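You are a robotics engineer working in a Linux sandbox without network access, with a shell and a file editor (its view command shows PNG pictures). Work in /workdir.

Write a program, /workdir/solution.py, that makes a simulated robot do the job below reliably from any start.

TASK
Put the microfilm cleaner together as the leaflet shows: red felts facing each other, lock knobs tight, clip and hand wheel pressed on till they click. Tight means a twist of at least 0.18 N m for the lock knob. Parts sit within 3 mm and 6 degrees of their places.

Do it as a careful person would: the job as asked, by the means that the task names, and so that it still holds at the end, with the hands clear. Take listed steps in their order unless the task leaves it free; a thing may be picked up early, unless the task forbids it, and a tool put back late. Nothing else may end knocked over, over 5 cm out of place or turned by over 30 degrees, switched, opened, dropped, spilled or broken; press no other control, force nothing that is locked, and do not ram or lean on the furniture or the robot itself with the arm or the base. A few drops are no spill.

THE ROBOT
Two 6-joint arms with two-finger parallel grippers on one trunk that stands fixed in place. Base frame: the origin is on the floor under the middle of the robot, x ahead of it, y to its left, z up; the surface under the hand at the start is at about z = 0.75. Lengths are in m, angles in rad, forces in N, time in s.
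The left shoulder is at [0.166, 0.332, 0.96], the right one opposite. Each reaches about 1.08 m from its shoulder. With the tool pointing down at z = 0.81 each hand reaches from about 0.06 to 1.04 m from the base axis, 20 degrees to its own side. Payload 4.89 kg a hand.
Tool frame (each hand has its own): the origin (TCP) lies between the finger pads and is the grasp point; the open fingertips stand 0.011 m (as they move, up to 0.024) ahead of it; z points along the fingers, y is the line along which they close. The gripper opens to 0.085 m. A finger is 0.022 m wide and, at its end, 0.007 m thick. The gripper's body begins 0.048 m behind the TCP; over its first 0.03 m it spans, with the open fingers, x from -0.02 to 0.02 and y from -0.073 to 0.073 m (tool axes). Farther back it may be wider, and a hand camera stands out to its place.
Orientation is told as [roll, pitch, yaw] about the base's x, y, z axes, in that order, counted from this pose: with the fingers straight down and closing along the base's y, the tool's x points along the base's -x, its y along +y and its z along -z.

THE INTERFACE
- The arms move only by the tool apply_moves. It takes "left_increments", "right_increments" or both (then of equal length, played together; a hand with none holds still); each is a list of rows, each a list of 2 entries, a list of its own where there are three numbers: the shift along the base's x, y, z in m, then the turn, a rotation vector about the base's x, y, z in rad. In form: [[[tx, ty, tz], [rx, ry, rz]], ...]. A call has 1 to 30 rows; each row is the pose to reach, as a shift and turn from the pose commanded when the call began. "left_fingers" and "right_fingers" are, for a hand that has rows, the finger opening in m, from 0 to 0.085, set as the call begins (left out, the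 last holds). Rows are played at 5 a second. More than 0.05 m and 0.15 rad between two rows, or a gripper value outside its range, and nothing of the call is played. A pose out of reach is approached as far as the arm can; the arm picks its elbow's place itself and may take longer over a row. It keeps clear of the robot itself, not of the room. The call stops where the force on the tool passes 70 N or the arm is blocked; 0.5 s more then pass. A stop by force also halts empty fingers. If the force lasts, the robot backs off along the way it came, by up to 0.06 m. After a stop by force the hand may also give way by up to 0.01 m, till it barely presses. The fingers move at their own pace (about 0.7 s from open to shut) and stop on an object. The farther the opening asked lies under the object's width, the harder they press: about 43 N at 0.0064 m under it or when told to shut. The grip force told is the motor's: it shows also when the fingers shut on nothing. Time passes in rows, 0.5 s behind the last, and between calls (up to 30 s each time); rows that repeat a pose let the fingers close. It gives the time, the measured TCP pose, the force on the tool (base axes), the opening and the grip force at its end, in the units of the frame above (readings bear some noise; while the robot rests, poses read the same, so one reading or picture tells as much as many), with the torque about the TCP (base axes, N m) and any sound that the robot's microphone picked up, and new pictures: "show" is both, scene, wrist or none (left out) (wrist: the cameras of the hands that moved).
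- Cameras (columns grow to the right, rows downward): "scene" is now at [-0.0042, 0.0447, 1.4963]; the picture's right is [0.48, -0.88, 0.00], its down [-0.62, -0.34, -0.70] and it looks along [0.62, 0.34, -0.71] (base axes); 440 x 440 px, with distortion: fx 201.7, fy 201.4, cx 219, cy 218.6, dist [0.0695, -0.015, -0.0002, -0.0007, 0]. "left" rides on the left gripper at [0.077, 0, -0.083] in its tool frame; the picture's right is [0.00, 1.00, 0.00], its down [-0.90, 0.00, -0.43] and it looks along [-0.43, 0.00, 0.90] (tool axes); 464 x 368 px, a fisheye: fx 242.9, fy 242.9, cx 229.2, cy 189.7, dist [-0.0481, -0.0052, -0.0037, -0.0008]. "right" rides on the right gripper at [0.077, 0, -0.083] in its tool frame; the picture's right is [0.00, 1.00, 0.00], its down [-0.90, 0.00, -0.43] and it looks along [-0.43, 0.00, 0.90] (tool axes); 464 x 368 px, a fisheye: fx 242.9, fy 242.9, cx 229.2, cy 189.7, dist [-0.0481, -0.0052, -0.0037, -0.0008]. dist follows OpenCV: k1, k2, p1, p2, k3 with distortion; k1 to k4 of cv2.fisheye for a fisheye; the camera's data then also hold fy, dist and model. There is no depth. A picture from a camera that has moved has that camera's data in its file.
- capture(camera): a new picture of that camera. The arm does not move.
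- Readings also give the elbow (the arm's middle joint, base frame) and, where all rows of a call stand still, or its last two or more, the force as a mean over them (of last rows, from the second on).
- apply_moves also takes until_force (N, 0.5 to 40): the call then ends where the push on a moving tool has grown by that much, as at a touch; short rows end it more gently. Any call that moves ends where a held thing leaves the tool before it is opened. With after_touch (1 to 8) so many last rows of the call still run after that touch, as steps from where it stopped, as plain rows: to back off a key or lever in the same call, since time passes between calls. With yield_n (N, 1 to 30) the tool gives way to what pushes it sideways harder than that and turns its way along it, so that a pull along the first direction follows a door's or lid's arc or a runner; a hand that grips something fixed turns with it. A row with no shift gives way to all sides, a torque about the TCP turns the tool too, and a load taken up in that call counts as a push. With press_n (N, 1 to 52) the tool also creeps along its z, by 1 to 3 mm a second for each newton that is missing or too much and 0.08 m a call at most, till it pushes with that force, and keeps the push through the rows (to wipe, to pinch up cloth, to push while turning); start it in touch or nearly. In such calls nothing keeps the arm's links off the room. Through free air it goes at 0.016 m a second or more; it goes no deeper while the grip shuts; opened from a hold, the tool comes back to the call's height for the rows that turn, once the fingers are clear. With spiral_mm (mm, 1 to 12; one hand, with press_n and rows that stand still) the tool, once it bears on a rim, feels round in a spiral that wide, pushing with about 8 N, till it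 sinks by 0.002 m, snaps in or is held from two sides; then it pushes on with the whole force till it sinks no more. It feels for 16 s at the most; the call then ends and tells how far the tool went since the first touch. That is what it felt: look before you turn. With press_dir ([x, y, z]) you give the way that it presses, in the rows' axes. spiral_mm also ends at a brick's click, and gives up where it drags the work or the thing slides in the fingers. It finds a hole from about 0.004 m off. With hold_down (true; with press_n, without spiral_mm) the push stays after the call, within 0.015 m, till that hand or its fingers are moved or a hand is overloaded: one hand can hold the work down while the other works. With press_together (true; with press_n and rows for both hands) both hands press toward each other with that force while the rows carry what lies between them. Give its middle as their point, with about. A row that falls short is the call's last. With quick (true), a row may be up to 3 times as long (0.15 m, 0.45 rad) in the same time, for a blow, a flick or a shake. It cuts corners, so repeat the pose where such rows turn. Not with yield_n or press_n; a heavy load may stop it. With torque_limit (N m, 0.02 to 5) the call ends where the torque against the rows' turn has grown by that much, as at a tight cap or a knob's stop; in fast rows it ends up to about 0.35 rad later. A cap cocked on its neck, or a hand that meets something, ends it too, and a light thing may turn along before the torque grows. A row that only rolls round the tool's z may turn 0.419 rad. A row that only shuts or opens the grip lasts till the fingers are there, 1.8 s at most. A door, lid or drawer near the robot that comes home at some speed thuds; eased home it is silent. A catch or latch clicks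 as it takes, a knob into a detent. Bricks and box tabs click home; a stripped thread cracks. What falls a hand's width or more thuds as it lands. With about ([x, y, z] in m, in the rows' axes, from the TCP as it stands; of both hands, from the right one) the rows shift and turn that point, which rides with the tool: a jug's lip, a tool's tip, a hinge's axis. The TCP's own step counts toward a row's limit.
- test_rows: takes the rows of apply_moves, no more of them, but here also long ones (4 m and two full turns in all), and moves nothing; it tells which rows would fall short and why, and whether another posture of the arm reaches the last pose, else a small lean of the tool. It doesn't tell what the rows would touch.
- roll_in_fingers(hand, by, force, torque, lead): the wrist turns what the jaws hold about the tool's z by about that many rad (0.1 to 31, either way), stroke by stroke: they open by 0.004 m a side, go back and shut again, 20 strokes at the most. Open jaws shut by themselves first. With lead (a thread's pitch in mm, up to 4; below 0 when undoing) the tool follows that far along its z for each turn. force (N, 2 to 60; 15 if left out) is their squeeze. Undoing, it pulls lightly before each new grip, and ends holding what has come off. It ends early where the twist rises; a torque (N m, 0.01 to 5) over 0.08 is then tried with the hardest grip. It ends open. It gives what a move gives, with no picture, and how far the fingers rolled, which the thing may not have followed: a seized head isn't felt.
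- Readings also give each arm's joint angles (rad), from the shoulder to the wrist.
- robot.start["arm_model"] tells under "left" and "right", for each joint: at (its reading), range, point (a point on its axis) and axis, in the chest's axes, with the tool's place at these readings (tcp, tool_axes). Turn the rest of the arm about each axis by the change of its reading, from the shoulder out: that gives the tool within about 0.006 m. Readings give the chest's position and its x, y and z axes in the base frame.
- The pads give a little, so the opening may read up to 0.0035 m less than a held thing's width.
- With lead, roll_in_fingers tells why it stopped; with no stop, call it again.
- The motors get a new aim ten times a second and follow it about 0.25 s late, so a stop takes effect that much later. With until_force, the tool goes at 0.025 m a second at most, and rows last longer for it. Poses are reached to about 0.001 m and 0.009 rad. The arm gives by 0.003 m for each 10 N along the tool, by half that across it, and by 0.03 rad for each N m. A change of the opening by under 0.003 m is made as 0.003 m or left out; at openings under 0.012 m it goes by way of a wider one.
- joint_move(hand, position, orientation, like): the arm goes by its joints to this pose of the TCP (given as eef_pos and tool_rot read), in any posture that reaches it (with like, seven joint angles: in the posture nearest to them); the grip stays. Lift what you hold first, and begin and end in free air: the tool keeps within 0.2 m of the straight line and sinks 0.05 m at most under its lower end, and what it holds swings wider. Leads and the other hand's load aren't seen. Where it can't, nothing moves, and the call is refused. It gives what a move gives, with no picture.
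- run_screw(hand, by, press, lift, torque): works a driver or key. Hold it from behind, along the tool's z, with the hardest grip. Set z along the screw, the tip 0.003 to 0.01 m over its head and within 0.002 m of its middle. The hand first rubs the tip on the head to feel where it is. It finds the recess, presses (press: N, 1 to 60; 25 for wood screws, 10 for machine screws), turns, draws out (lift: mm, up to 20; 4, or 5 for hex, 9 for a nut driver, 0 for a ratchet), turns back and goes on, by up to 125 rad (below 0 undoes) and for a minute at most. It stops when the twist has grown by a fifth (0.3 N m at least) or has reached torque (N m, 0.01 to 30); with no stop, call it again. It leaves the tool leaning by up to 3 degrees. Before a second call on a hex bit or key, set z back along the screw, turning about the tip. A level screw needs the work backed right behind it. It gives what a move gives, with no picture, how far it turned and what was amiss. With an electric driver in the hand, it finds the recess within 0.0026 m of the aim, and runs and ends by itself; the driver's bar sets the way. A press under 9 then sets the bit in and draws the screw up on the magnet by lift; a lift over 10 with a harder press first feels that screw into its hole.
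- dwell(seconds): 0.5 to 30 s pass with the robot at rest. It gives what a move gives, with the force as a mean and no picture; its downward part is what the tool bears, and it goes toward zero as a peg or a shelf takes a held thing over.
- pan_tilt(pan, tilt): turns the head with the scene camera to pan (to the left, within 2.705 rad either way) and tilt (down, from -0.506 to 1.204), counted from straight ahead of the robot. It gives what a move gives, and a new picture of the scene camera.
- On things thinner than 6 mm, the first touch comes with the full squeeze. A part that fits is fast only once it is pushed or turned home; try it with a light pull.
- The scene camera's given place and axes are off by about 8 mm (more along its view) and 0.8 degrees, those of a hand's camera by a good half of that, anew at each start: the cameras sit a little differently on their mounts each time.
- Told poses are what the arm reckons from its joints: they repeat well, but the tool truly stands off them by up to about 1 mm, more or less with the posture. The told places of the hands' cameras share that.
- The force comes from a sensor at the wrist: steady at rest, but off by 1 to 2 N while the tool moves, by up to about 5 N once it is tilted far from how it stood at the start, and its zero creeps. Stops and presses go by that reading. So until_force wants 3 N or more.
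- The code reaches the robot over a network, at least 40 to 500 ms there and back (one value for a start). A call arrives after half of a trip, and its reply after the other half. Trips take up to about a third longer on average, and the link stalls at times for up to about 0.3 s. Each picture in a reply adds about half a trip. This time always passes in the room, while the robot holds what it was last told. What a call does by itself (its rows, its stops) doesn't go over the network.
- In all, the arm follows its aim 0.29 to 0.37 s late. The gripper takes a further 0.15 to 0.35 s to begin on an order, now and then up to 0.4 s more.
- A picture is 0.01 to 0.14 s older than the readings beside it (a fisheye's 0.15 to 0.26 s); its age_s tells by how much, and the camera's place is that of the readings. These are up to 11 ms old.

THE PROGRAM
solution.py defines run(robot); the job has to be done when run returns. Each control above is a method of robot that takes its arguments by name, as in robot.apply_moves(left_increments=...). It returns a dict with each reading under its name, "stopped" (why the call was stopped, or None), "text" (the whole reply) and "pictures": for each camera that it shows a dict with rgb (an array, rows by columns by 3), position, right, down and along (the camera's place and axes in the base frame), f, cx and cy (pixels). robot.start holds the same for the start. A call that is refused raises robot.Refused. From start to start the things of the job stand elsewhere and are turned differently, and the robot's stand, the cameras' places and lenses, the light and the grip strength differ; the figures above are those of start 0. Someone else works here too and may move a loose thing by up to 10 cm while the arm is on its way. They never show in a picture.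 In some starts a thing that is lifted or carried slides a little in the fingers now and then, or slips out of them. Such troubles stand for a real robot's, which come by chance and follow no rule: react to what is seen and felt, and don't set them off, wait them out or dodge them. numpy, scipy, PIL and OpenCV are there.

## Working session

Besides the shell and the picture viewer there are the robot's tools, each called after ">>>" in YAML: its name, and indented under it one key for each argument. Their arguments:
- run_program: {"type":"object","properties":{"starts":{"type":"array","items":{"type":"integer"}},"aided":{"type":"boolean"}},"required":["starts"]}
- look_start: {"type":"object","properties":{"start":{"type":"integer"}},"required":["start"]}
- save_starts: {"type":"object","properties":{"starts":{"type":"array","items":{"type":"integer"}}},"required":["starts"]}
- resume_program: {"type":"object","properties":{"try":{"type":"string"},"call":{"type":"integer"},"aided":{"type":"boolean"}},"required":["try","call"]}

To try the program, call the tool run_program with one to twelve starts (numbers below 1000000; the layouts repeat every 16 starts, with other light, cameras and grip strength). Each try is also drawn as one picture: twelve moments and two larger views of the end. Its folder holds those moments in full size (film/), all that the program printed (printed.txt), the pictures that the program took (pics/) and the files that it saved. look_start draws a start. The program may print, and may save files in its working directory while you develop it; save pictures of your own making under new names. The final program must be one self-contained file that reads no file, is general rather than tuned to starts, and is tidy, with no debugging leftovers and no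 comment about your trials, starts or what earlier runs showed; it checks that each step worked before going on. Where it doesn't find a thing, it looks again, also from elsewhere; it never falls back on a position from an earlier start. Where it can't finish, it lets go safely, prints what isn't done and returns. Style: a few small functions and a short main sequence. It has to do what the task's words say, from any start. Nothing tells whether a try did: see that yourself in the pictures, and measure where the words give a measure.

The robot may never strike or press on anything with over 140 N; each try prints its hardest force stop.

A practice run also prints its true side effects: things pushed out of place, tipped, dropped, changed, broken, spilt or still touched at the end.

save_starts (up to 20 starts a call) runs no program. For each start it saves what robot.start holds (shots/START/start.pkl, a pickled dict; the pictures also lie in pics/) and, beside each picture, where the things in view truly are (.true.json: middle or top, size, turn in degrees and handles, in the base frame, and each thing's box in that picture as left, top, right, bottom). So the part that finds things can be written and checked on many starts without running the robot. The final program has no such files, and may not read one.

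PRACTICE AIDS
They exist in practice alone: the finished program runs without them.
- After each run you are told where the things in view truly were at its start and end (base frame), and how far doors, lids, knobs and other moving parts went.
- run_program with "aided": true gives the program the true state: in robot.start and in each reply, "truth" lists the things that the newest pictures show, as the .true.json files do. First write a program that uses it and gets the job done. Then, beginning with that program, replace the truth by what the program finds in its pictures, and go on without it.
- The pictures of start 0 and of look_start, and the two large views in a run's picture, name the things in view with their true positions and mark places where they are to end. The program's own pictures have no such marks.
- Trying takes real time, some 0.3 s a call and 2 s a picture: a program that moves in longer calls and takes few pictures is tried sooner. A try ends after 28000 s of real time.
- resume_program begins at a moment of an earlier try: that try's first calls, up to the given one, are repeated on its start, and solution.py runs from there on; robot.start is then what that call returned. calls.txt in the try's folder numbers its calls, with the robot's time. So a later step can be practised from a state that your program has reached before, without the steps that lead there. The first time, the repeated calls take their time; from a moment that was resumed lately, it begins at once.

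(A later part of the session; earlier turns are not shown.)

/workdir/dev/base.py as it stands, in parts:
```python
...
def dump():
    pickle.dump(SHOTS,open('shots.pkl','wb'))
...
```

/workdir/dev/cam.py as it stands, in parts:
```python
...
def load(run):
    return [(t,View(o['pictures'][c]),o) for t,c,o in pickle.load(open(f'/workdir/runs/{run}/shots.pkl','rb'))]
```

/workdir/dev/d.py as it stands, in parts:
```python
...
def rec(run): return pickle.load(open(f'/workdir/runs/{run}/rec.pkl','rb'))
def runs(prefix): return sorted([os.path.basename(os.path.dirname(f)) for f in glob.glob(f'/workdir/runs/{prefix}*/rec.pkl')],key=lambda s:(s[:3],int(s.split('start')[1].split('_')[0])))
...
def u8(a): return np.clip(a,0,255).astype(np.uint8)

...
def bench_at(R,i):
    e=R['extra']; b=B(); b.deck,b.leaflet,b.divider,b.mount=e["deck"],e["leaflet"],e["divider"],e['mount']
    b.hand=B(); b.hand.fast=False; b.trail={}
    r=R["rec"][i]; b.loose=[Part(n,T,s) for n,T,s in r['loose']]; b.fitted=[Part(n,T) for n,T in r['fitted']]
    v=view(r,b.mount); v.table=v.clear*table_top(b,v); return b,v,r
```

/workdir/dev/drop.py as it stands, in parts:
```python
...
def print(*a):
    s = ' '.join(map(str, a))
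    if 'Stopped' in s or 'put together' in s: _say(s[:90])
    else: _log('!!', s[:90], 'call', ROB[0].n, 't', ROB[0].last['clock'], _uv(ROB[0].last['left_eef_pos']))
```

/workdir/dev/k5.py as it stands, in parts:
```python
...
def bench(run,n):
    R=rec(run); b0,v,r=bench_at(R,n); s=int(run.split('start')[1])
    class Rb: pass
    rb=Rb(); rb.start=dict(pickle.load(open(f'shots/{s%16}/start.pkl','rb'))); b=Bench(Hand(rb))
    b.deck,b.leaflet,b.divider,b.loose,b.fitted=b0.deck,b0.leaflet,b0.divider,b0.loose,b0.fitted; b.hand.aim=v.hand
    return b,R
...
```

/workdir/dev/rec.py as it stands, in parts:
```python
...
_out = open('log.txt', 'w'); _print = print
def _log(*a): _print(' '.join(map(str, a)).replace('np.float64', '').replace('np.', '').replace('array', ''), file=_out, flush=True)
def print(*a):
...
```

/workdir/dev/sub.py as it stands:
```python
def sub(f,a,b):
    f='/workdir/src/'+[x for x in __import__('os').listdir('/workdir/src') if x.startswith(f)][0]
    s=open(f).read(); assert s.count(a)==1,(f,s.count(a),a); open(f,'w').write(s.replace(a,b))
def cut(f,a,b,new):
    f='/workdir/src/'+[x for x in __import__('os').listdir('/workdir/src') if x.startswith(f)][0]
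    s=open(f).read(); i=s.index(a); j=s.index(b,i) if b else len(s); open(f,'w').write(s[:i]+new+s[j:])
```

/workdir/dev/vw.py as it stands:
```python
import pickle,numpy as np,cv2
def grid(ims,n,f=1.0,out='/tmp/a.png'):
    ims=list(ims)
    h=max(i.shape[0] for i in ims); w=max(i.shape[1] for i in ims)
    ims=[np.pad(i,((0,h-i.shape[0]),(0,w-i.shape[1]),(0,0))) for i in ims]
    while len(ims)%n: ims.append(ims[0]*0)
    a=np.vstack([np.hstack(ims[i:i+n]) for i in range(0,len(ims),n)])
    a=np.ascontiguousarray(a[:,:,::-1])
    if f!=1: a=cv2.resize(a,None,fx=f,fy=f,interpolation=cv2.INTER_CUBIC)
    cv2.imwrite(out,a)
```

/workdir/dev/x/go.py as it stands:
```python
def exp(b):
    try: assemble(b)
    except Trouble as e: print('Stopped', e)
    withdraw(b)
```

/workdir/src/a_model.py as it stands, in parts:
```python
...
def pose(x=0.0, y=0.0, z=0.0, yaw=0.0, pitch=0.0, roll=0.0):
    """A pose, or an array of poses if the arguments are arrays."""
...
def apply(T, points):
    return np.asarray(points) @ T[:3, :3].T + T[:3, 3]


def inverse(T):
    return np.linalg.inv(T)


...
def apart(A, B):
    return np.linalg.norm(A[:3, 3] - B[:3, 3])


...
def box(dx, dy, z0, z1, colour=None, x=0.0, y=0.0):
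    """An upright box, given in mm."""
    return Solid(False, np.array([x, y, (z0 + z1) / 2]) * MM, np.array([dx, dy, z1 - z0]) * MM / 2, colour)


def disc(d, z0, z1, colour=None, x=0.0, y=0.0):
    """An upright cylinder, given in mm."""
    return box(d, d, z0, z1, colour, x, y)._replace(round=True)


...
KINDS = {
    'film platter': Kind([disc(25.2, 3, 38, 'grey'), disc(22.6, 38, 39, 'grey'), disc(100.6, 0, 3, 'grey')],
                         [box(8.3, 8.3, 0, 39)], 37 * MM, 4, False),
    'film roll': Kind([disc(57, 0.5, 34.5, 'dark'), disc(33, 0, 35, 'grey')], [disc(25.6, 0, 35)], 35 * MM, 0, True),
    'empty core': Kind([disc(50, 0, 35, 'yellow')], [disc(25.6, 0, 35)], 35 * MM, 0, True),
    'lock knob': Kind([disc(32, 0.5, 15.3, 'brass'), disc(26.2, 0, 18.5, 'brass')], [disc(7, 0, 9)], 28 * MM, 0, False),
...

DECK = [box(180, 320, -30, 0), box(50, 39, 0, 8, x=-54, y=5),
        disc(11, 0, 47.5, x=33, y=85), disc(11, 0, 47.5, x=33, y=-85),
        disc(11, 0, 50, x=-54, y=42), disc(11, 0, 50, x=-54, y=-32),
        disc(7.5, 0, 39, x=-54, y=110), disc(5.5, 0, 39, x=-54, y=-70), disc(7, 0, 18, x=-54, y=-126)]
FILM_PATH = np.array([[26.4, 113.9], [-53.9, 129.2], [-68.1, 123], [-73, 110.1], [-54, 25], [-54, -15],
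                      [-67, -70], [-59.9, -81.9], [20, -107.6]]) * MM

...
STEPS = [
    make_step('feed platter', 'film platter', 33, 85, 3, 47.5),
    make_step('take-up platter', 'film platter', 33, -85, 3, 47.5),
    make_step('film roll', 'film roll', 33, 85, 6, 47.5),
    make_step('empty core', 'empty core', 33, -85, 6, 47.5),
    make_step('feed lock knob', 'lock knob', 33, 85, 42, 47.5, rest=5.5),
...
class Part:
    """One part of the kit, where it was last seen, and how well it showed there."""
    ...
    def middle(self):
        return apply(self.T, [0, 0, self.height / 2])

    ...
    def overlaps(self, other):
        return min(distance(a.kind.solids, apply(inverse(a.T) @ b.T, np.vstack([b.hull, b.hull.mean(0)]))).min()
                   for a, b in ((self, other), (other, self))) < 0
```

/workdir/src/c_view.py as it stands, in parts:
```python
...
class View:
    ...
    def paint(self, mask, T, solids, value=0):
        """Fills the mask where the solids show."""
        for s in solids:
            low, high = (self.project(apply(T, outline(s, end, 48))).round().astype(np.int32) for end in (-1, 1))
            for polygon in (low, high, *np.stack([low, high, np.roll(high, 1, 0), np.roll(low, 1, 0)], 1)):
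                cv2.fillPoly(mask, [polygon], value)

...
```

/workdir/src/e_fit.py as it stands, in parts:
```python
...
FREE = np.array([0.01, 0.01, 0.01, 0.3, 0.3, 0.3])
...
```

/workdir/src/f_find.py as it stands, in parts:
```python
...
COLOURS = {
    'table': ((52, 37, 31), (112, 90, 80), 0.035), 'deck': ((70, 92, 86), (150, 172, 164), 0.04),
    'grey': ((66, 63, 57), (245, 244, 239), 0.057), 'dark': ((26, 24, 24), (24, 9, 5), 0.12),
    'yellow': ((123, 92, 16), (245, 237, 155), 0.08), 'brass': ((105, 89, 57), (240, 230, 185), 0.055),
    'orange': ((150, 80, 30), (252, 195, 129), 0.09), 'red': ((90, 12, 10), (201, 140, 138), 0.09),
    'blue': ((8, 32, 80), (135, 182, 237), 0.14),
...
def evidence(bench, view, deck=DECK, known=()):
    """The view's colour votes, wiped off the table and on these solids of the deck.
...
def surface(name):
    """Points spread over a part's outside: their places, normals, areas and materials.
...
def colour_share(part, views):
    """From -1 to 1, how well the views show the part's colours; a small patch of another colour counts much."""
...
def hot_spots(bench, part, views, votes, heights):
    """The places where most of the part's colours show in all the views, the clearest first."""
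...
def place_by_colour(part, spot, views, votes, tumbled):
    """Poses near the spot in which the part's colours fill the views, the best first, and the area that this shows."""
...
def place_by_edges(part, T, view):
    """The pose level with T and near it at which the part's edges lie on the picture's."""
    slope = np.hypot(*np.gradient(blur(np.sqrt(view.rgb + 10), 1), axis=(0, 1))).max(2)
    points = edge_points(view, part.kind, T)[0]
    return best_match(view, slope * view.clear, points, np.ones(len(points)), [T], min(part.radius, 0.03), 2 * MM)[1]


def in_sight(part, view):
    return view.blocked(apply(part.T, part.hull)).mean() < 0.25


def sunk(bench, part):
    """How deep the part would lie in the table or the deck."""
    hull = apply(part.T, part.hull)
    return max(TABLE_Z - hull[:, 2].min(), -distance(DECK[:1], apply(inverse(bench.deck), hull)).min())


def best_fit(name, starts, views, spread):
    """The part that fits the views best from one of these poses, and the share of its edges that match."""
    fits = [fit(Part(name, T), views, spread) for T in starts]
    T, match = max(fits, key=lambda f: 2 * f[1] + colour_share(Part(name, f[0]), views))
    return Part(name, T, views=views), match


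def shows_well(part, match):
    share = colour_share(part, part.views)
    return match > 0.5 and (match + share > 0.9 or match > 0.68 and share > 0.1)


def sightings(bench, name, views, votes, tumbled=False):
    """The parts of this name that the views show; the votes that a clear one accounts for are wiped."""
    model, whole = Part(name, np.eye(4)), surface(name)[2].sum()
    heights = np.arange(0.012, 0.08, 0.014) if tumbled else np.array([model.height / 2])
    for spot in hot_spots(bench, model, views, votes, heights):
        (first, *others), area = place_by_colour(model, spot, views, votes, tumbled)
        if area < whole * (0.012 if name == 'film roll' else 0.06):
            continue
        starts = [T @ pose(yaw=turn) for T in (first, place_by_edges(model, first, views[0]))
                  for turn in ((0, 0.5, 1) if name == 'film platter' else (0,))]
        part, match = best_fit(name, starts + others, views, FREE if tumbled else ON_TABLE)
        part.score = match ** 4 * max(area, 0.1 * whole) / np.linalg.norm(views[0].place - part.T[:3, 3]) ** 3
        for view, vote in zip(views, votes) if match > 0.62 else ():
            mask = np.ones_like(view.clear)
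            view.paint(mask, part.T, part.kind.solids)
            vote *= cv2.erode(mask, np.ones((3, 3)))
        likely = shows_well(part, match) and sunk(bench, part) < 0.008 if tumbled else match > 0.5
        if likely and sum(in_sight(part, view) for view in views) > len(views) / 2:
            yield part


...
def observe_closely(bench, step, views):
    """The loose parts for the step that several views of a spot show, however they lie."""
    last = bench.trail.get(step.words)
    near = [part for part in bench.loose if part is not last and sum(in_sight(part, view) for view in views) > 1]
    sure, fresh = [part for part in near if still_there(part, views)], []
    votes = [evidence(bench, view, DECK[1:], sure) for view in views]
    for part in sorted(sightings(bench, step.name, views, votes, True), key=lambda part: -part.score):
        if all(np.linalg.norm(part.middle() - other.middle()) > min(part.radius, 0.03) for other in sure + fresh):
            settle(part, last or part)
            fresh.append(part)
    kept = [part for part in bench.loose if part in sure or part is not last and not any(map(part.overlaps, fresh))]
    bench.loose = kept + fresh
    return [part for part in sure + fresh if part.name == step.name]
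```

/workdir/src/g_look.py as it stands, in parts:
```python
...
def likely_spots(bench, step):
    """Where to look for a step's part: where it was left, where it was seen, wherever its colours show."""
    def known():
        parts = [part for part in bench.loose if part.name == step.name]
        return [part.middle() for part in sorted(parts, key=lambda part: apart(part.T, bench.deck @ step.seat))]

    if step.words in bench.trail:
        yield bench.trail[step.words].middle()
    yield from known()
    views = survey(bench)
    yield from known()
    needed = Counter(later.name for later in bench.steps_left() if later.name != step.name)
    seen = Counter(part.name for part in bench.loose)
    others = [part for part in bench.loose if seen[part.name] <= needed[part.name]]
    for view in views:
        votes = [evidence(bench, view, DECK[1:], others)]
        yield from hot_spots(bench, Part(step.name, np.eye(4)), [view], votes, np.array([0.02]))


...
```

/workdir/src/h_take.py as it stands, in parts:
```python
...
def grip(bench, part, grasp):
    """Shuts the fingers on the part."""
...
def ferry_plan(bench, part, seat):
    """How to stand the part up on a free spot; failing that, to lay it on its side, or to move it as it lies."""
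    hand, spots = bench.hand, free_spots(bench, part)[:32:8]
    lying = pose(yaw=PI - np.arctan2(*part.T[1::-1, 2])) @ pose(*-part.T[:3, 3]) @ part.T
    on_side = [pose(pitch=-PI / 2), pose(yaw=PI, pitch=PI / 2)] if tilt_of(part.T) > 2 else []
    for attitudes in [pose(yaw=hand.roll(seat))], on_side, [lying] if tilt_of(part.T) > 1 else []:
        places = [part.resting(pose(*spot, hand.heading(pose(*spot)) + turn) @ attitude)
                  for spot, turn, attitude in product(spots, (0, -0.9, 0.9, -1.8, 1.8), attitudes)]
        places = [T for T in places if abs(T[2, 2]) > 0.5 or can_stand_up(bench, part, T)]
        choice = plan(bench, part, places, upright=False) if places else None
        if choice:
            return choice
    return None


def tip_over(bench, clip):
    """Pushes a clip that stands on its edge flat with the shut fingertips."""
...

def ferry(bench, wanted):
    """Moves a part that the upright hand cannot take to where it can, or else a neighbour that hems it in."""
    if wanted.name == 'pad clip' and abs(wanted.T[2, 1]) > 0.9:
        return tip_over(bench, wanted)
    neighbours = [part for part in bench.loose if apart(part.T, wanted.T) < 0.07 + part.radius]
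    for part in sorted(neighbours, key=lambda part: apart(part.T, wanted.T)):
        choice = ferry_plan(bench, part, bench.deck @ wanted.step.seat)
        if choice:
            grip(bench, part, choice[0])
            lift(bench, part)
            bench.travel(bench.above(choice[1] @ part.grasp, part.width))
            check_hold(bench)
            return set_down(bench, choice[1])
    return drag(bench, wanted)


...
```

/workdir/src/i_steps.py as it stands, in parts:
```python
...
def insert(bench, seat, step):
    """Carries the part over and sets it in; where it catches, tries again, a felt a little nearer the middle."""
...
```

View /tmp/a.png

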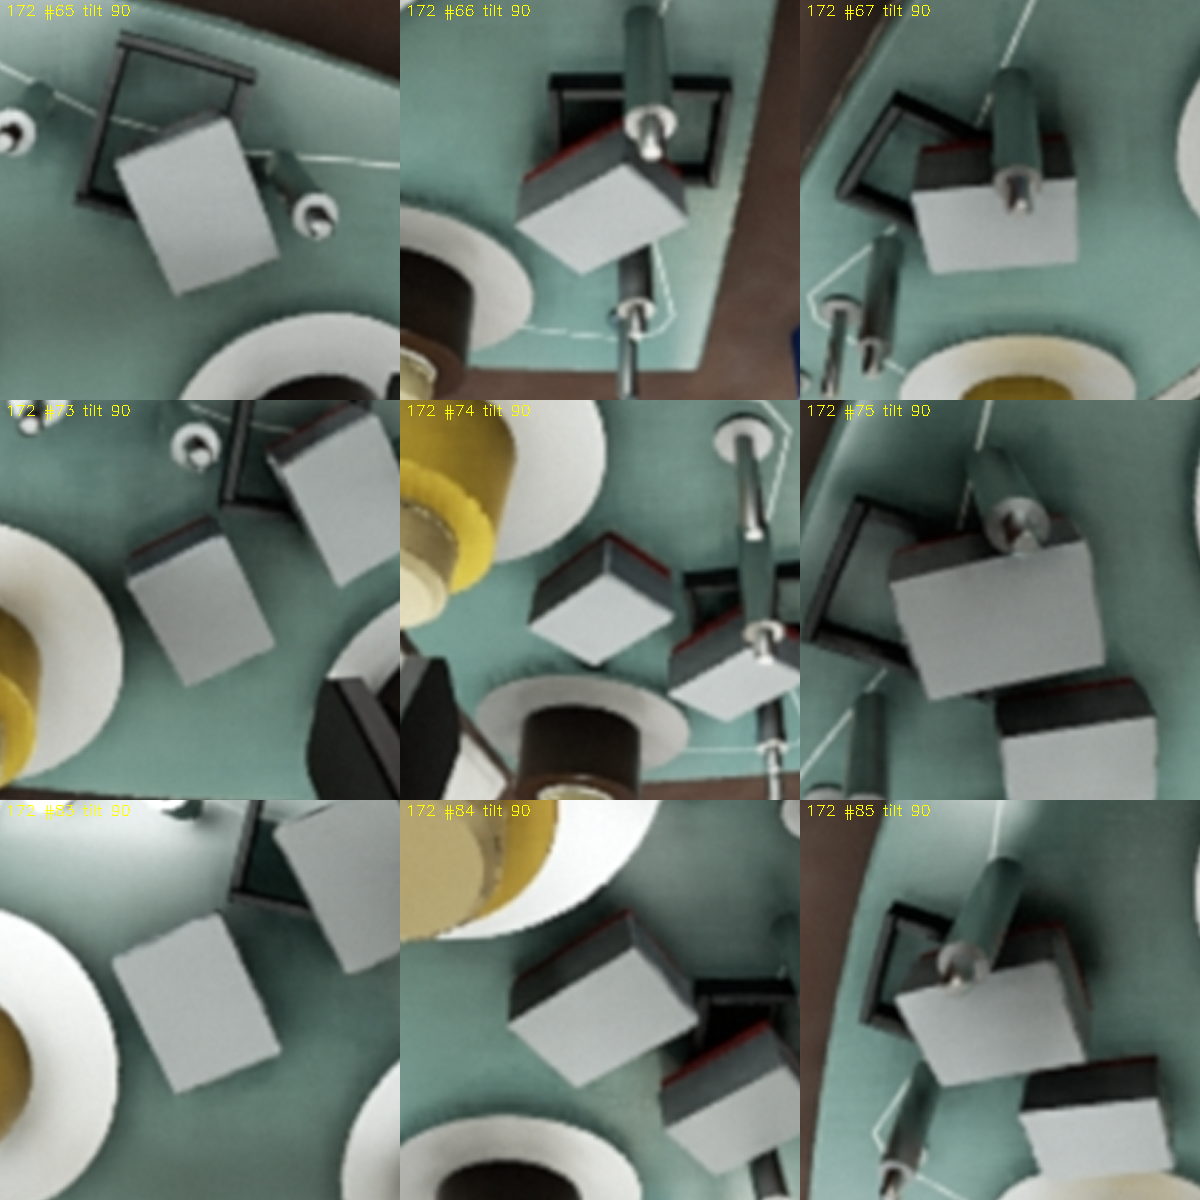

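```bash
cd /workdir; cat dev/k2.py; cat > dev/k3.py <<'EOF'
from d import *
run,i,name=sys.argv[1],int(sys.argv[2]),sys.argv[3]
R=rec(run); b,_,r=bench_at(R,i); views=[bench_at(R,k)[1] for k in (i-2,i-1,i)]
votes=[evidence(b,v,DECK[1:],[]) for v in views]
model=Part(name,np.eye(4)); whole=surface(name)[2].sum()
print([(np.round(apply(inverse(b.deck),t['centre'])*1e3),t['tilt']) for t in r['truth'] if t['name']==name])
for spot in hot_spots(b,model,views,votes,np.arange(0.012,0.08,0.014)):
    (first,*others),area=place_by_colour(model,spot,views,votes,True)
    starts=[first,place_by_edges(model,first,views[0])]
    part,match=best_fit(name,starts+others,views,FREE)
    print(np.round(apply(inverse(b.deck),spot)*1e3),'area',round(area/whole,3),np.round(apply(inverse(b.deck),part.middle())*1e3),round(match,2),round(colour_share(part,views),2),round(sunk(b,part)*1e3,1),[in_sight(part,v) for v in views])
ci=list(COLOURS).index(KINDS[name].solids[0].colour)
ims=[np.vstack([u8(v.balanced),u8(np.dstack([vo[ci].clip(0)*255,vo[ci].clip(0)*255,(vo[ci].clip(0)+(-vo[ci]).clip(0)*0.5)*255]))]) for v,vo in zip(views,votes)]
cv2.imwrite('/tmp/a.png',np.hstack(ims)[...,::-1])
EOF
python3 dev/k3.py 028_start172 85 "felt pad block"; python3 dev/k3.py 028_start172 75 "felt pad block";  python3 dev/k3.py 028_start172 67 "felt pad block"
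```

```text
"""observe_closely on recorded triples: hits, misses, ghosts.  python3 dev/k2.py RUNPREFIX..."""
from d import *
import re
from multiprocessing import Pool
def one(run):
    R=rec(run); out=[]; seen=Counter()
    for l in open(f'runs/{run}/log.txt'):
        m=re.match(r'    in place (.*) 3 None #(\d+)',l)
        if not m: continue
        step=[s for s in STEPS if s.words==m[1]][0]; n=int(m[2]); seen[m[1]]+=1
        if seen[m[1]]>int(os.environ.get('N',5)): continue
        if os.environ.get('ONLY') and f'{run[-3:]}:{n}' not in os.environ['ONLY'].split(','): continue
        V=[bench_at(R,k)[1] for k in range(n-2,n+1)]; b,_,r=bench_at(R,n)
        for k,(nm,T,G) in r['trail'].items():
            b.trail[k]=([p for p in b.loose if p.name==nm and apart(p.T,T)<1e-4]+[Part(nm,T)])[0]
        truth={tuple(np.round(t['centre'],2)):t for k in range(n-2,n+1) for t in R['rec'][k]['truth'] if t['name']==step.name}.values()
        truth=[t for t in truth if not any(np.linalg.norm(p.middle()-t['centre'])<0.008 for p in b.fitted)]
        t0=time.time(); F=observe_closely(b,step,V); uv=lambda c:np.round(apply(inverse(b.deck),c)*1e3).astype(int).tolist()
        near=lambda p,t:np.linalg.norm(p.middle()-t['centre'])<0.012
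        vis=[t for t in truth if sum(not v.blocked(np.array([t['centre']]))[0] for v in V)>1]
        out.append((f'{run[-3:]}:{n}',step.words,sum(any(near(p,t) for p in F) for t in truth),[(uv(t['centre']),t['tilt']) for t in vis if not any(near(p,t) for p in F)],
                    [(uv(p.middle()),round(fit(p,V,FREE)[1],2),round(float(colour_share(p,V)),2),[uv(t['centre']) for t in truth]) for p in F if not any(near(p,t) for t in truth)],time.time()-t0,[(step.name,round(fit(p,V,FREE)[1],2),round(float(colour_share(p,V)),2),round(min(np.linalg.norm(p.middle()-t['centre']) for t in truth)*1e3,1),round(min(abs(np.degrees(np.arccos(min(1,abs(p.T[2,2]))))-min(t['tilt'],180-t['tilt'])) for t in truth))) for p in F if any(near(p,t) for t in truth)]))
    return out
A=sum(Pool(2).map(one,[r for p in sys.argv[1:] for r in runs(p)],1),[])
for a in A:
    if a[3] or a[4]: print(a[0],a[1],'MISS '+str(a[3]) if a[3] else '','GHOST '+str(a[4]) if a[4] else '')
print(len(A),'hits',sum(a[2] for a in A),'miss',sum(len(a[3]) for a in A),'ghost',sum(len(a[4]) for a in A),'cpu',round(np.mean([a[5] for a in A]),1))

H=[h for a in A for h in a[6]]
for n in KINDS:
    X=np.array([h[1:] for h in H if h[0]==n]+[(1,1,0,0)]); print(n,len(X)-1,'min',X[:,:2].min(0),'sum',np.sort(X[:,:2].sum(1))[:4],'err',np.sort(X[:,2])[-3:],'tilt',np.sort(X[:,3])[-3:])
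[(array([ -1., -16.,  10.]), 90), (array([-43.,  19.,  18.]), 90)]
[ -4. -14.  10.] area 0.073 [ -1. -16.  10.] 0.79 0.03 0.1 [np.True_, np.True_, np.True_]
[-76.  70. -18.] area 0.087 [-76.  81. -31.] 0.48 0.07 19.5 [np.True_, np.True_, np.True_]
[-34.  28.  24.] area 0.042 [-43.  18.  18.] 0.81 0.25 -7.6 [np.True_, np.True_, np.True_]
[-70. -68. -18.] area 0.014 [-77. -55. -15.] 0.48 -0.51 14.7 [np.True_, np.True_, np.True_]
[-40. -44.  38.] area 0.01 [-55. -40.  54.] 0.35 -0.32 -31.7 [np.True_, np.True_, np.False_]
[(array([ -1., -16.,  10.]), 90), (array([-43.,  19.,  18.]), 90)]
[  2. -14.  10.] area 0.067 [ -1. -16.  10.] 0.73 -0.03 0.8 [np.True_, np.True_, np.True_]
[-28.  22.  24.] area 0.056 [-43.  18.  18.] 0.78 0.14 -7.5 [np.True_, np.True_, np.True_]
[ 26.  16. -18.] area 0.064 [  1. -14.   7.] 0.56 -0.03 8.8 [np.True_, np.True_, np.True_]
[-82. -92.  38.] area -0.068 [-58. -52.  23.] 0.39 -0.82 -4.5 [np.True_, np.True_, np.True_]
[ 32. -38. -18.] area 0.043 [ 24. -45. -16.] 0.23 0.01 14.7 [np.True_, np.True_, np.True_]
[(array([  27., -417.,  -10.]), 0), (array([-43.,  19.,  18.]), 90)]
[-34.  28.  24.] area 0.053 [-43.  18.  18.] 0.73 0.26 -7.5 [np.True_, np.True_, np.True_]
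[-58. -74.  -4.] area -0.041 [-49. -60.  -7.] 0.41 -0.71 15.0 [np.True_, np.True_, np.True_]
[-28.  70. -18.] area 0.022 [-41.  41.  -1.] 0.34 -0.24 15.0 [np.True_, np.True_, np.True_]
```

View /tmp/a.png

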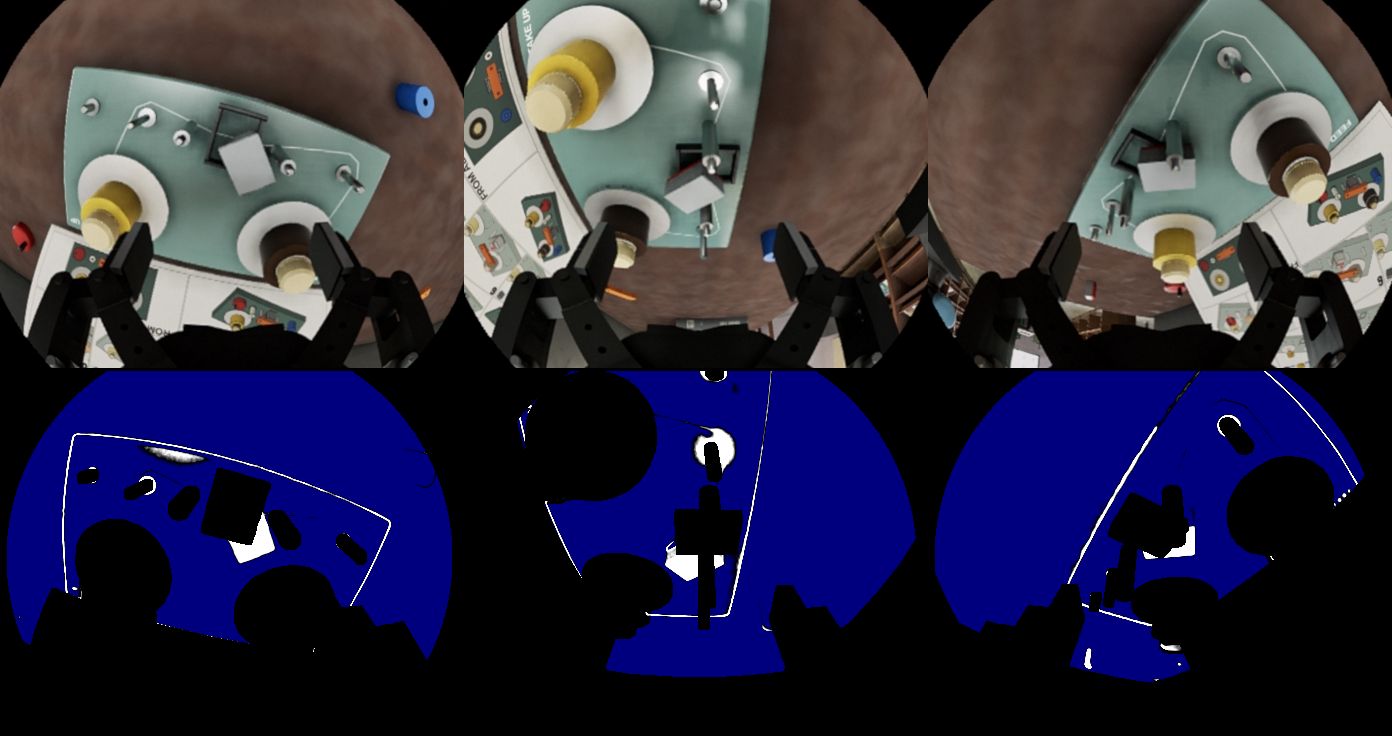

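```bash
cd /workdir; ls runs/*/rec.pkl | cut -d/ -f2 | cut -c1-3 | uniq -c | tail -14; nproc; time N=3 python3 dev/k2.py 025 028 2>&1 | cut -c1-260
```

```text
      4 013
     12 015
      1 016
      4 020
     11 021
     10 022
     12 023
      1 024
      1 025
      4 027
     12 028
      1 029
      1 030
      1 031
2
164:101 pad clip  GHOST [([-145, 277, -25], 0.99, 0.97, [])]
165:32 take-up platter MISS [([49, -94, 54], 61)] 
167:90 far felt MISS [([71, -494, -9], 0)] 
170:92 guide roller MISS [([-27, -56, 11], 90)] 
170:105 guide roller MISS [([-27, -56, 11], 90)] 
171:72 far felt MISS [([215, -352, -10], 0)] 
172:67 far felt MISS [([-43, 19, 18], 90)] 
172:75 far felt MISS [([-1, -16, 10], 90), ([-43, 19, 18], 90)] 
128 hits 128 miss 8 ghost 1 cpu 2.9
film platter 17 min [0.67 0.62] sum [1.35 1.42 1.5  1.65] err [1.2 1.5 3.4] tilt [0. 0. 0.]
film roll 9 min [0.74 0.51] sum [1.31 1.42 1.44 1.44] err [1.2 1.4 1.8] tilt [0. 0. 0.]
empty core 10 min [0.81 0.85] sum [1.73 1.78 1.84 1.85] err [0.8 0.8 1.3] tilt [0. 0. 2.]
lock knob 38 min [0.59 0.12] sum [0.88 1.15 1.17 1.18] err [2.3 2.6 2.8] tilt [1. 1. 1.]
felt pad block 32 min [0.67 0.36] sum [1.03 1.07 1.13 1.21] err [2.  2.5 5.2] tilt [1. 2. 4.]
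pad clip 7 min [0.82 0.87] sum [1.75 1.78 1.8  1.8 ] err [0.9 1.  1.1] tilt [0. 0. 0.]
dust roller 5 min [0.92 0.91] sum [1.88 1.89 1.9  1.93] err [0.4 1.3 1.6] tilt [0. 0. 0.]
guide roller 3 min [0.57 0.5 ] sum [1.13 1.5  1.72 2.  ] err [0.2 1.  2.2] tilt [0. 0. 7.]
hand wheel 7 min [0.66 0.65] sum [1.36 1.38 1.4  1.41] err [1.3 1.4 1.4] tilt [0. 0. 1.]
real	3m31.140s
user	6m19.602s
sys	0m2.620s
```

```bash
cd /workdir; cat > dev/k4.py <<'EOF'
"""all tumbled candidates of recorded triples, with the holder unmasked"""
from d import *
import re
from multiprocessing import Pool
def one(run):
    R=rec(run); out=[]; seen=Counter()
    for l in open(f'runs/{run}/log.txt'):
        m=re.match(r'    in place (.*) 3 None #(\d+)',l)
        if not m: continue
        step=[s for s in STEPS if s.words==m[1]][0]; n=int(m[2]); seen[m[1]]+=1
        if seen[m[1]]>5 or step.name not in('felt pad block','guide roller','lock knob','film platter'): continue
        V=[bench_at(R,k)[1] for k in range(n-2,n+1)]; b,_,r=bench_at(R,n)
        truth=list({tuple(np.round(t['centre'],2)):t for k in range(n-2,n+1) for t in R['rec'][k]['truth']}.values())
        if not truth: continue
        others=[p for p in b.loose if p.name!=step.name and any(t['name']==p.name and np.linalg.norm(p.middle()-t['centre'])<0.005 for t in truth)]
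        name=step.name; votes=[evidence(b,v,DECK[2:],others) for v in V]; model=Part(name,np.eye(4)); whole=surface(name)[2].sum()
        for spot in hot_spots(b,model,V,votes,np.arange(0.012,0.08,0.014)):
            (first,*rest),area=place_by_colour(model,spot,V,votes,True)
            if area<0.01*whole: continue
            starts=[T@pose(yaw=turn) for T in (first,place_by_edges(model,first,V[0])) for turn in ((0,.5,1) if name=='film platter' else (0,))]
            part,match=best_fit(name,starts+rest,V,FREE)
            for v,vote in zip(V,votes) if match>0.62 else ():
                mask=np.ones_like(v.clear); v.paint(mask,part.T,part.kind.solids); vote*=cv2.erode(mask,np.ones((3,3)))
            if sunk(b,part)<0.008 and sum(in_sight(part,v) for v in V)>1:
                t=min(truth,key=lambda t:np.linalg.norm(part.middle()-t['centre']))
                out.append((run,n,name,np.round(apply(inverse(b.deck),part.middle())*1e3).astype(int).tolist(),round(area/whole,3),round(match,2),round(float(colour_share(part,V)),2),t['name'],round(np.linalg.norm(part.middle()-t['centre'])*1e3)))
    return out
A=sum(Pool(2).map(one,[r for p in sys.argv[1:] for r in runs(p)],1),[])
pickle.dump(A,open('dev/k4.pkl','wb'))
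EOF
time python3 dev/k4.py 021 022 023 028 2>&1 | tail -5; python3 - <<'EOF'
import pickle
A=pickle.load(open('/workdir/dev/k4.pkl','rb'))
good=[a for a in A if a[7]==a[2] and a[8]<8]; bad=[a for a in A if a not in good]
ok=lambda a:a[4]>=0.06 and a[5]>0.5 and (a[5]+a[6]>0.9 or a[5]>0.68 and a[6]>0.1)
print(len(good),len(bad))
print('true but rejected'); [print(a) for a in good if not ok(a)]
print('false, strongest'); [print(a,ok(a)) for a in sorted(bad,key=lambda a:-a[5])[:22]]
EOF
```

```text
Still running in the background as job /tmp/bash_jobs.1000/d52de5aeba90 (pid 14264).
```

```bash
cat /tmp/bash_jobs.1000/d52de5aeba90/stdout | sed 's/np.float64//g' | cut -c1-170
```

```text
301 41
true but rejected
('022_start131', 77, 'lock knob', [31, -41, 21], (0.191), 0.45, 0.63, 'lock knob', 1)
('022_start131', 77, 'lock knob', [29, -41, 21], (0.177), 0.44, 0.56, 'lock knob', 2)
('022_start131', 77, 'lock knob', [32, -41, 21], (0.19), 0.44, 0.51, 'lock knob', 2)
('022_start132', 95, 'felt pad block', [-214, -60, -20], (0.016), 0.67, 0.81, 'felt pad block', 1)
('023_start137', 92, 'felt pad block', [-59, 14, 17], (0.048), 0.8, 0.16, 'felt pad block', 1)
('023_start142', 99, 'lock knob', [-44, -187, -11], (0.181), 0.47, 0.59, 'lock knob', 5)
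('023_start144', 77, 'lock knob', [-86, -206, -18], (0.149), 0.39, 0.95, 'lock knob', 4)
('023_start144', 131, 'felt pad block', [-92, -256, -15], (0.074), 0.61, 0.27, 'felt pad block', 6)
('023_start147', 57, 'lock knob', [49, 44, 15], (0.163), 0.51, 0.37, 'lock knob', 1)
('028_start168', 22, 'film platter', [49, 95, 53], (0.059), 0.72, 0.7, 'film platter', 0)
('028_start168', 82, 'lock knob', [-220, 301, -21], (0.093), 0.61, 0.16, 'lock knob', 0)
('028_start168', 99, 'lock knob', [-31, -89, 14], (0.032), 0.45, 0.89, 'lock knob', 2)
('028_start168', 99, 'lock knob', [-31, -89, 13], (0.027), 0.41, 0.87, 'lock knob', 1)
('028_start169', 97, 'guide roller', [-73, 67, 21], (0.011), 0.63, 0.52, 'guide roller', 2)
('028_start170', 92, 'guide roller', [-27, -55, 10], (0.147), 0.44, 0.43, 'guide roller', 2)
('028_start170', 92, 'guide roller', [-27, -55, 10], (0.145), 0.45, 0.42, 'guide roller', 2)
('028_start170', 92, 'guide roller', [-27, -55, 10], (0.132), 0.43, 0.43, 'guide roller', 1)
('028_start170', 102, 'guide roller', [-26, -55, 13], (0.119), 0.45, 0.87, 'guide roller', 2)
('028_start170', 105, 'guide roller', [-28, -56, 12], (0.167), 0.45, 0.6, 'guide roller', 1)
('028_start170', 105, 'guide roller', [-27, -56, 12], (0.155), 0.46, 0.59, 'guide roller', 1)
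('028_start170', 105, 'guide roller', [-27, -55, 12], (0.155), 0.43, 0.59, 'guide roller', 1)
('028_start170', 118, 'guide roller', [-26, -55, 11], (0.166), 0.49, 0.6, 'guide roller', 1)
('028_start170', 118, 'guide roller', [-28, -57, 12], (0.144), 0.4, 0.58, 'guide roller', 2)
('028_start170', 118, 'guide roller', [-27, -55, 11], (0.163), 0.48, 0.57, 'guide roller', 1)
('028_start172', 75, 'felt pad block', [-1, -16, 10], (0.065), 0.73, -0.02, 'felt pad block', 1)
('028_start172', 85, 'felt pad block', [-1, -16, 10], (0.079), 0.8, 0.03, 'felt pad block', 1)
('028_start172', 88, 'felt pad block', [-1, -16, 10], (0.072), 0.6, 0.02, 'felt pad block', 1)
('028_start172', 88, 'felt pad block', [0, -16, 10], (0.072), 0.59, 0.02, 'felt pad block', 1)
('028_start175', 71, 'lock knob', [-188, -301, -18], (0.248), 0.5, 0.94, 'lock knob', 4)
false, strongest
('028_start166', 75, 'lock knob', [26, -52, 9], (0.086), 0.69, 0.1, 'empty core', 37) False
('028_start166', 79, 'lock knob', [27, -51, 9], (0.074), 0.67, 0.04, 'empty core', 37) False
('023_start146', 56, 'lock knob', [20, -55, 8], (0.067), 0.6, 0.08, 'empty core', 37) False
('023_start146', 56, 'lock knob', [21, -55, 8], (0.085), 0.6, 0.14, 'empty core', 37) False
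('028_start165', 32, 'film platter', [127, -126, 18], (0.031), 0.58, -0.1, 'film platter', 92) False
('022_start135', 175, 'guide roller', [6, 111, 32], (0.066), 0.45, 0.58, 'guide roller', 12) False
('028_start166', 79, 'lock knob', [22, -19, 46], (0.025), 0.43, -0.48, 'cleaner deck', 46) False
('023_start144', 77, 'lock knob', [-86, -210, -9], (0.16), 0.41, 0.63, 'lock knob', 12) False
('022_start112', 88, 'felt pad block', [-57, 2, 33], (0.011), 0.4, -0.22, 'felt pad block', 20) False
('023_start139', 47, 'lock knob', [95, 132, 41], (0.034), 0.4, -0.65, 'lock knob', 73) False
('023_start147', 107, 'felt pad block', [-23, -86, 25], (0.056), 0.39, 0.2, 'felt pad block', 11) False
('023_start142', 99, 'lock knob', [39, -122, 13], (0.068), 0.38, -0.59, 'empty core', 39) False
('023_start147', 117, 'felt pad block', [-64, 7, 23], (0.02), 0.37, 0.02, 'felt pad block', 20) False
('023_start145', 80, 'lock knob', [35, -123, 14], (0.066), 0.36, -0.45, 'empty core', 39) False
('022_start128', 112, 'guide roller', [11, 256, -9], (0.023), 0.35, 0.34, 'guide roller', 13) False
('023_start144', 81, 'lock knob', [-86, -208, -11], (0.103), 0.35, 0.87, 'lock knob', 10) False
('023_start145', 83, 'lock knob', [27, -108, 24], (0.067), 0.35, -0.55, 'empty core', 24) False
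('028_start166', 75, 'lock knob', [27, -24, 41], (0.028), 0.34, -0.43, 'cleaner deck', 48) False
('023_start144', 81, 'lock knob', [-87, -209, -5], (0.075), 0.33, 0.61, 'lock knob', 17) False
('023_start142', 71, 'lock knob', [27, -122, 13], (0.093), 0.32, -0.12, 'empty core', 39) False
('023_start138', 116, 'guide roller', [-8, 191, -4], (0.055), 0.31, 0.24, 'guide roller', 18) False
('021_start111', 22, 'film platter', [-85, 48, 41], (0.024), 0.3, 0.1, 'cleaner deck', 73) False
```

```bash
cd /workdir; python3 - <<'EOF'
import pickle
A=pickle.load(open('/workdir/dev/k4.pkl','rb'))
good=[a for a in A if a[7]==a[2] and a[8]<8]
for a in good:
    if a[5]+a[6]<=0.95 and a[5]>0.6: print(a)
import sys; sys.path.insert(0,'/workdir/dev')
from sub import *
sub('f_',"match > 0.68 and share > 0.1)","match > 0.71 and share > -0.1)")
sub('f_',"(0.012 if name == 'film roll' else 0.06)","(0.012 if name == 'film roll' else 0.04 if tumbled else 0.06)")
sub('f_',"votes = [evidence(bench, view, DECK[1:], sure)","votes = [evidence(bench, view, PINS, sure)")
sub('g_',"evidence(bench, view, DECK[1:], others)","evidence(bench, view, PINS, others)")
sub('a_',"""DECK = [box(180, 320, -30, 0), box(50, 39, 0, 8, x=-54, y=5),
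        disc(11, 0, 47.5, x=33, y=85), disc(11, 0, 47.5, x=33, y=-85),""","""PINS = [disc(11, 0, 47.5, x=33, y=85), disc(11, 0, 47.5, x=33, y=-85),""")
sub('a_',"""disc(7, 0, 18, x=-54, y=-126)]
""","""disc(7, 0, 18, x=-54, y=-126)]
DECK = [box(180, 320, -30, 0), box(50, 39, 0, 8, x=-54, y=5), *PINS]
""")
EOF
grep -n "DECK\[" src/*.py | cut -c1-140; python3 dev/mk.py 028_start172 306 dev/x/go.py
```

```text
('022_start130', 123, 'felt pad block', [-68, -277, -19], np.float64(0.125), 0.67, 0.27, 'felt pad block', 2)
('023_start144', 131, 'felt pad block', [-92, -256, -15], np.float64(0.074), 0.61, 0.27, 'felt pad block', 6)
('023_start145', 70, 'lock knob', [-101, -359, -21], np.float64(0.114), 0.71, 0.15, 'lock knob', 1)
('028_start168', 82, 'lock knob', [-220, 301, -21], np.float64(0.093), 0.61, 0.16, 'lock knob', 0)
('028_start172', 75, 'felt pad block', [-1, -16, 10], np.float64(0.065), 0.73, -0.02, 'felt pad block', 1)
('028_start172', 85, 'felt pad block', [-1, -16, 10], np.float64(0.079), 0.8, 0.03, 'felt pad block', 1)
('028_start172', 88, 'felt pad block', [-43, 18, 18], np.float64(0.079), 0.71, 0.18, 'felt pad block', 0)
src/d_deck.py:15:        edge = distance(DECK[:1], apply(pose(z=-0.015, yaw=-yaw), offsets))
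src/f_find.py:165:    return max(TABLE_Z - hull[:, 2].min(), -distance(DECK[:1], apply(inverse(bench.deck), hull)).min())
```

>>> resume_program:
  try: "028_start172"
  call: 306
  aided: true

```text
start 172: the program ran to its end; ended at 1131 s after 243 calls; force stops 0; side effects: none; picture: runs/033_start172/film.png
truly, at the start (base frame, m): film platter middle [0.688, 0.688, 0.769], turned -3.0 degrees; film platter middle [0.495, 0.129, 0.769], turned 108.0 degrees; film roll middle [0.757, 0.016, 0.767], turned 131.0 degrees; empty core middle [0.533, 0.743, 0.767], turned 12.0 degrees; guide roller middle [0.888, 0.706, 0.77], turned -28.0 degrees; dust roller middle [0.449, 0.577, 0.769], turned -150.0 degrees; felt pad block middle [0.637, -0.017, 0.77], turned -66.0 degrees; felt pad block middle [0.632, 0.095, 0.77], turned 12.0 degrees; lock knob middle [0.57, 0.857, 0.759], turned -20.0 degrees; lock knob middle [0.704, -0.077, 0.759], turned -158.0 degrees; pad clip middle [0.765, 0.887, 0.756], turned 130.0 degrees; hand wheel middle [0.789, 0.107, 0.77], turned 94.0 degrees; cleaner deck middle [0.61, 0.4, 0.79], turned -90.0 degrees
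truly, at the end (base frame, m): film platter middle [0.643, 0.485, 0.802], turned 0.0 degrees; film platter middle [0.643, 0.315, 0.802], turned 90.0 degrees; film roll middle [0.643, 0.485, 0.803], turned 139.0 degrees; empty core middle [0.643, 0.314, 0.803], turned -49.0 degrees; dust roller middle [0.449, 0.577, 0.769], turned -150.0 degrees; felt pad block middle [0.66, -0.05, 0.77], turned -55.0 degrees; felt pad block middle [0.567, 0.418, 0.798], turned -51.0 degrees; lock knob middle [0.643, 0.485, 0.831], turned 36.0 degrees; lock knob middle [0.643, 0.315, 0.831], turned 51.0 degrees; pad clip middle [0.765, 0.887, 0.756], turned 130.0 degrees; hand wheel middle [0.789, 0.107, 0.77], turned 94.0 degrees; cleaner deck middle [0.61, 0.4, 0.79], turned -90.0 degrees; leaflet middle [0.829, 0.4, 0.883], turned -90.0 degrees
truly, parts that move: lamp three post turns from -25 (shut) to 25 (open) degrees: 0 at the start, 0 to 0 on the way, 0 at the end
Stopped the far felt could not be fitted
```

```bash
cd /workdir; cut -c1-200 runs/033_start172/log.txt | head -70
```

```text
    in place far felt 3 None #2
far felt t 601.1 call 6 #2 spot [-34. -54. -10.] -> [ -1. -16.  11.] views 3 | true [-0.4  0.4 -0.4] tilt 90/89 dyaw -0.9 loose 6
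    ferry felt pad block ((0.76), (0.79), ([ -10., -300.,  -30.]))
    measure 0.75  | true [ 0.4 -0.1  0.4] tilt 90/89 dyaw -0.8
    measure 0.72  | true [ 0.4 -0.2  0.5] tilt 90/89 dyaw -0.7
    in place far felt 3 None #7
far felt t 646.9 call 24 #7 spot [ -10. -300.  -10.] -> [ -10. -300.  -10.] views 3 | true [-0.9  0.   0.2] tilt 0/0 dyaw -0.3 loose 6
    ferry felt pad block ((0.0), (0.0), ([  50., -240.,  -30.]))
    measure 0.87  | true [ 0.6  0.5 -0.3] tilt 0/0 dyaw 0.3
    measure 0.86  | true [ 0.5  0.5 -0.4] tilt 0/0 dyaw 0.1
    in place far felt 3 None #12
far felt t 686.1 call 41 #12 spot [  50. -240.  -10.] -> [  49. -240.  -10.] views 3 | true [-0.5  0.6 -0. ] tilt 0/0 dyaw -0.3 loose 6
    ferry felt pad block ((0.0), (0.0), ([  50., -240.,  -30.]))
    measure 0.81  | true [ 0.5 -0.1 -0.3] tilt 0/0 dyaw -0.4
    measure 0.82  | true [ 0.4 -0.1 -0.4] tilt 0/0 dyaw -0.1
    in place far felt 3 None #17
far felt t 728.8 call 58 #17 spot [  50. -240.  -10.] -> [  51. -240.  -10.] views 3 | true [-0.8  0.5  0.2] tilt 0/0 dyaw 0.4 loose 6
    ferry felt pad block ((0.0), (0.0), ([ -10., -360.,  -30.]))
    measure 0.85  | true [ 0.9  0.1 -0.2] tilt 0/0 dyaw 0.3
    measure 0.84  | true [ 0.9  0.1 -0.3] tilt 0/0 dyaw 0.4
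calibrated [-1.9  4.9 -4.6 -0.5  2.9 -3.9] 0.31
    in place far felt 3 None #30
far felt t 798.6 call 93 #30 spot [ -10. -360.  -10.] -> [ -10. -360.  -10.] views 3 | true [-0.7  0.6 -0.3] tilt 0/0 dyaw -0.7 loose 6
    ferry felt pad block ((0.0), (0.0), ([  20., -420.,  -30.]))
    measure 0.85  | true [ 0.7 -0.2 -0.6] tilt 0/0 dyaw -0.5
    measure 0.85  | true [ 0.7 -0.2 -0.6] tilt 0/0 dyaw -0.3
    in place far felt 3 None #35
far felt t 841.4 call 110 #35 spot [  20. -420.  -10.] -> [  20. -420.  -10.] views 3 | true [-0.6 -0.3 -0.2] tilt 0/0 dyaw -0.3 loose 6
    ferry felt pad block ((0.0), (0.0), ([  20., -420.,  -30.]))
    measure 0.88  | true [ 0.   0.4 -0.6] tilt 0/0 dyaw -0.1
    measure 0.89  | true [-0.   0.2 -0.8] tilt 0/0 dyaw 0.0
    in place far felt 3 None #40
far felt t 880.1 call 127 #40 spot [  20. -420.  -10.] -> [  20. -420.  -10.] views 3 | true [-0.8 -0.4 -0.3] tilt 0/0 dyaw -0.7 loose 6
    ferry felt pad block ((0.0), (0.0), ([  20., -420.,  -30.]))
    measure 0.87  | true [ 0.1  0.5 -0.7] tilt 0/0 dyaw -0.1
    measure 0.86  | true [ 0.1  0.5 -0.7] tilt 0/0 dyaw 0.0
    in place far felt 3 None #45
far felt t 918.5 call 144 #45 spot [  20. -420.  -10.] -> [  20. -420.  -10.] views 3 | true [-0.7  0.3 -0.3] tilt 0/0 dyaw -0.8 loose 6
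    ferry felt pad block ((0.0), (0.0), ([  80., -390.,  -30.]))
    measure 0.85  | true [ 0.5 -0.  -0.7] tilt 0/0 dyaw -0.4
    measure 0.84  | true [ 0.4 -0.  -0.8] tilt 0/0 dyaw -0.3
    in place far felt 3 None #50
far felt t 957.4 call 161 #50 spot [  80. -390.  -10.] -> [  80. -390.  -10.] views 3 | true [-0.7  0.4 -0.1] tilt 0/0 dyaw -0.3 loose 6
    ferry felt pad block ((0.0), (0.0), ([  80., -390.,  -30.]))
    measure 0.91  | true [ 0.5 -0.  -0.5] tilt 0/0 dyaw -0.1
    measure 0.91  | true [ 0.5 -0.1 -0.6] tilt 0/0 dyaw 0.0
calibrated [-2.   4.1 -4.  -1.9  2.9 -2.3] 0.33
    in place far felt 3 None #63
far felt t 1022.6 call 196 #63 spot [  80. -390.   -9.] -> [  80. -390.  -10.] views 3 | true [-0.5 -0.3  0.4] tilt 0/0 dyaw -0.6 loose 6
    ferry felt pad block ((0.0), (0.0), ([  50., -450.,  -30.]))
    measure 0.88  | true [0.4 0.5 0.2] tilt 0/0 dyaw -0.6
    measure 0.87  | true [0.4 0.5 0.2] tilt 0/0 dyaw -0.3
    in place far felt 3 None #68
far felt t 1061.7 call 213 #68 spot [  50. -450.   -9.] -> [  50. -450.  -10.] views 3 | true [-0.8  0.2  0.6] tilt 0/0 dyaw -0.3 loose 6
    ferry felt pad block ((0.0), (0.0), ([  50., -450.,  -30.]))
    measure 0.86  | true [0.9 0.6 0.2] tilt 0/0 dyaw -0.6
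    measure 0.84  | true [0.8 0.5 0.1] tilt 0/0 dyaw -0.4
    in place far felt 3 None #73
far felt t 1100.5 call 230 #73 spot [  50. -450.   -9.] -> [  50. -450.  -10.] views 3 | true [-0.5 -0.2  0.5] tilt 0/0 dyaw -0.5 loose 6
    ferry felt pad block ((0.0), (0.0), ([  50., -450.,  -30.]))
    measure 0.85  | true [0.2 0.5 0.2] tilt 0/0 dyaw -0.4
    measure 0.85  | true [0.2 0.4 0.2] tilt 0/0 dyaw -0.1
!! Stopped the far felt could not be fitted call 241 t 1124.6 [  48. -451.   51.]
END clock 1131.1 cpu 73.4
```

```bash
cd /workdir; cat > /tmp/e3.py <<'EOF'
import sys; sys.path.insert(0,'/workdir/dev')
from sub import *
cut('h_', "def ferry(bench, wanted):", "        if choice:\n            grip(", '''def ferry(bench, wanted):
    """Moves what lies on a part's seat, or the part to where the upright hand can take it, or what hems it in."""
    if wanted.name == 'pad clip' and abs(wanted.T[2, 1]) > 0.9:
        return tip_over(bench, wanted)
    seat = bench.deck @ wanted.step.seat
    in_the_way = [part for part in bench.loose if part.overlaps(Part(wanted.name, seat))]
    neighbours = [part for part in bench.loose if apart(part.T, wanted.T) < 0.07 + part.radius]
    for part in in_the_way + sorted(neighbours, key=lambda part: apart(part.T, wanted.T)):
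        choice = ferry_plan(bench, part, seat)
''')
sub('f_',"match > 0.71 and share > -0.1)","match > 0.7 and share > -0.1)")
EOF
python3 /tmp/e3.py; python3 dev/mk.py 028_start172 306 dev/x/go.py
```

```text
(no output)
```

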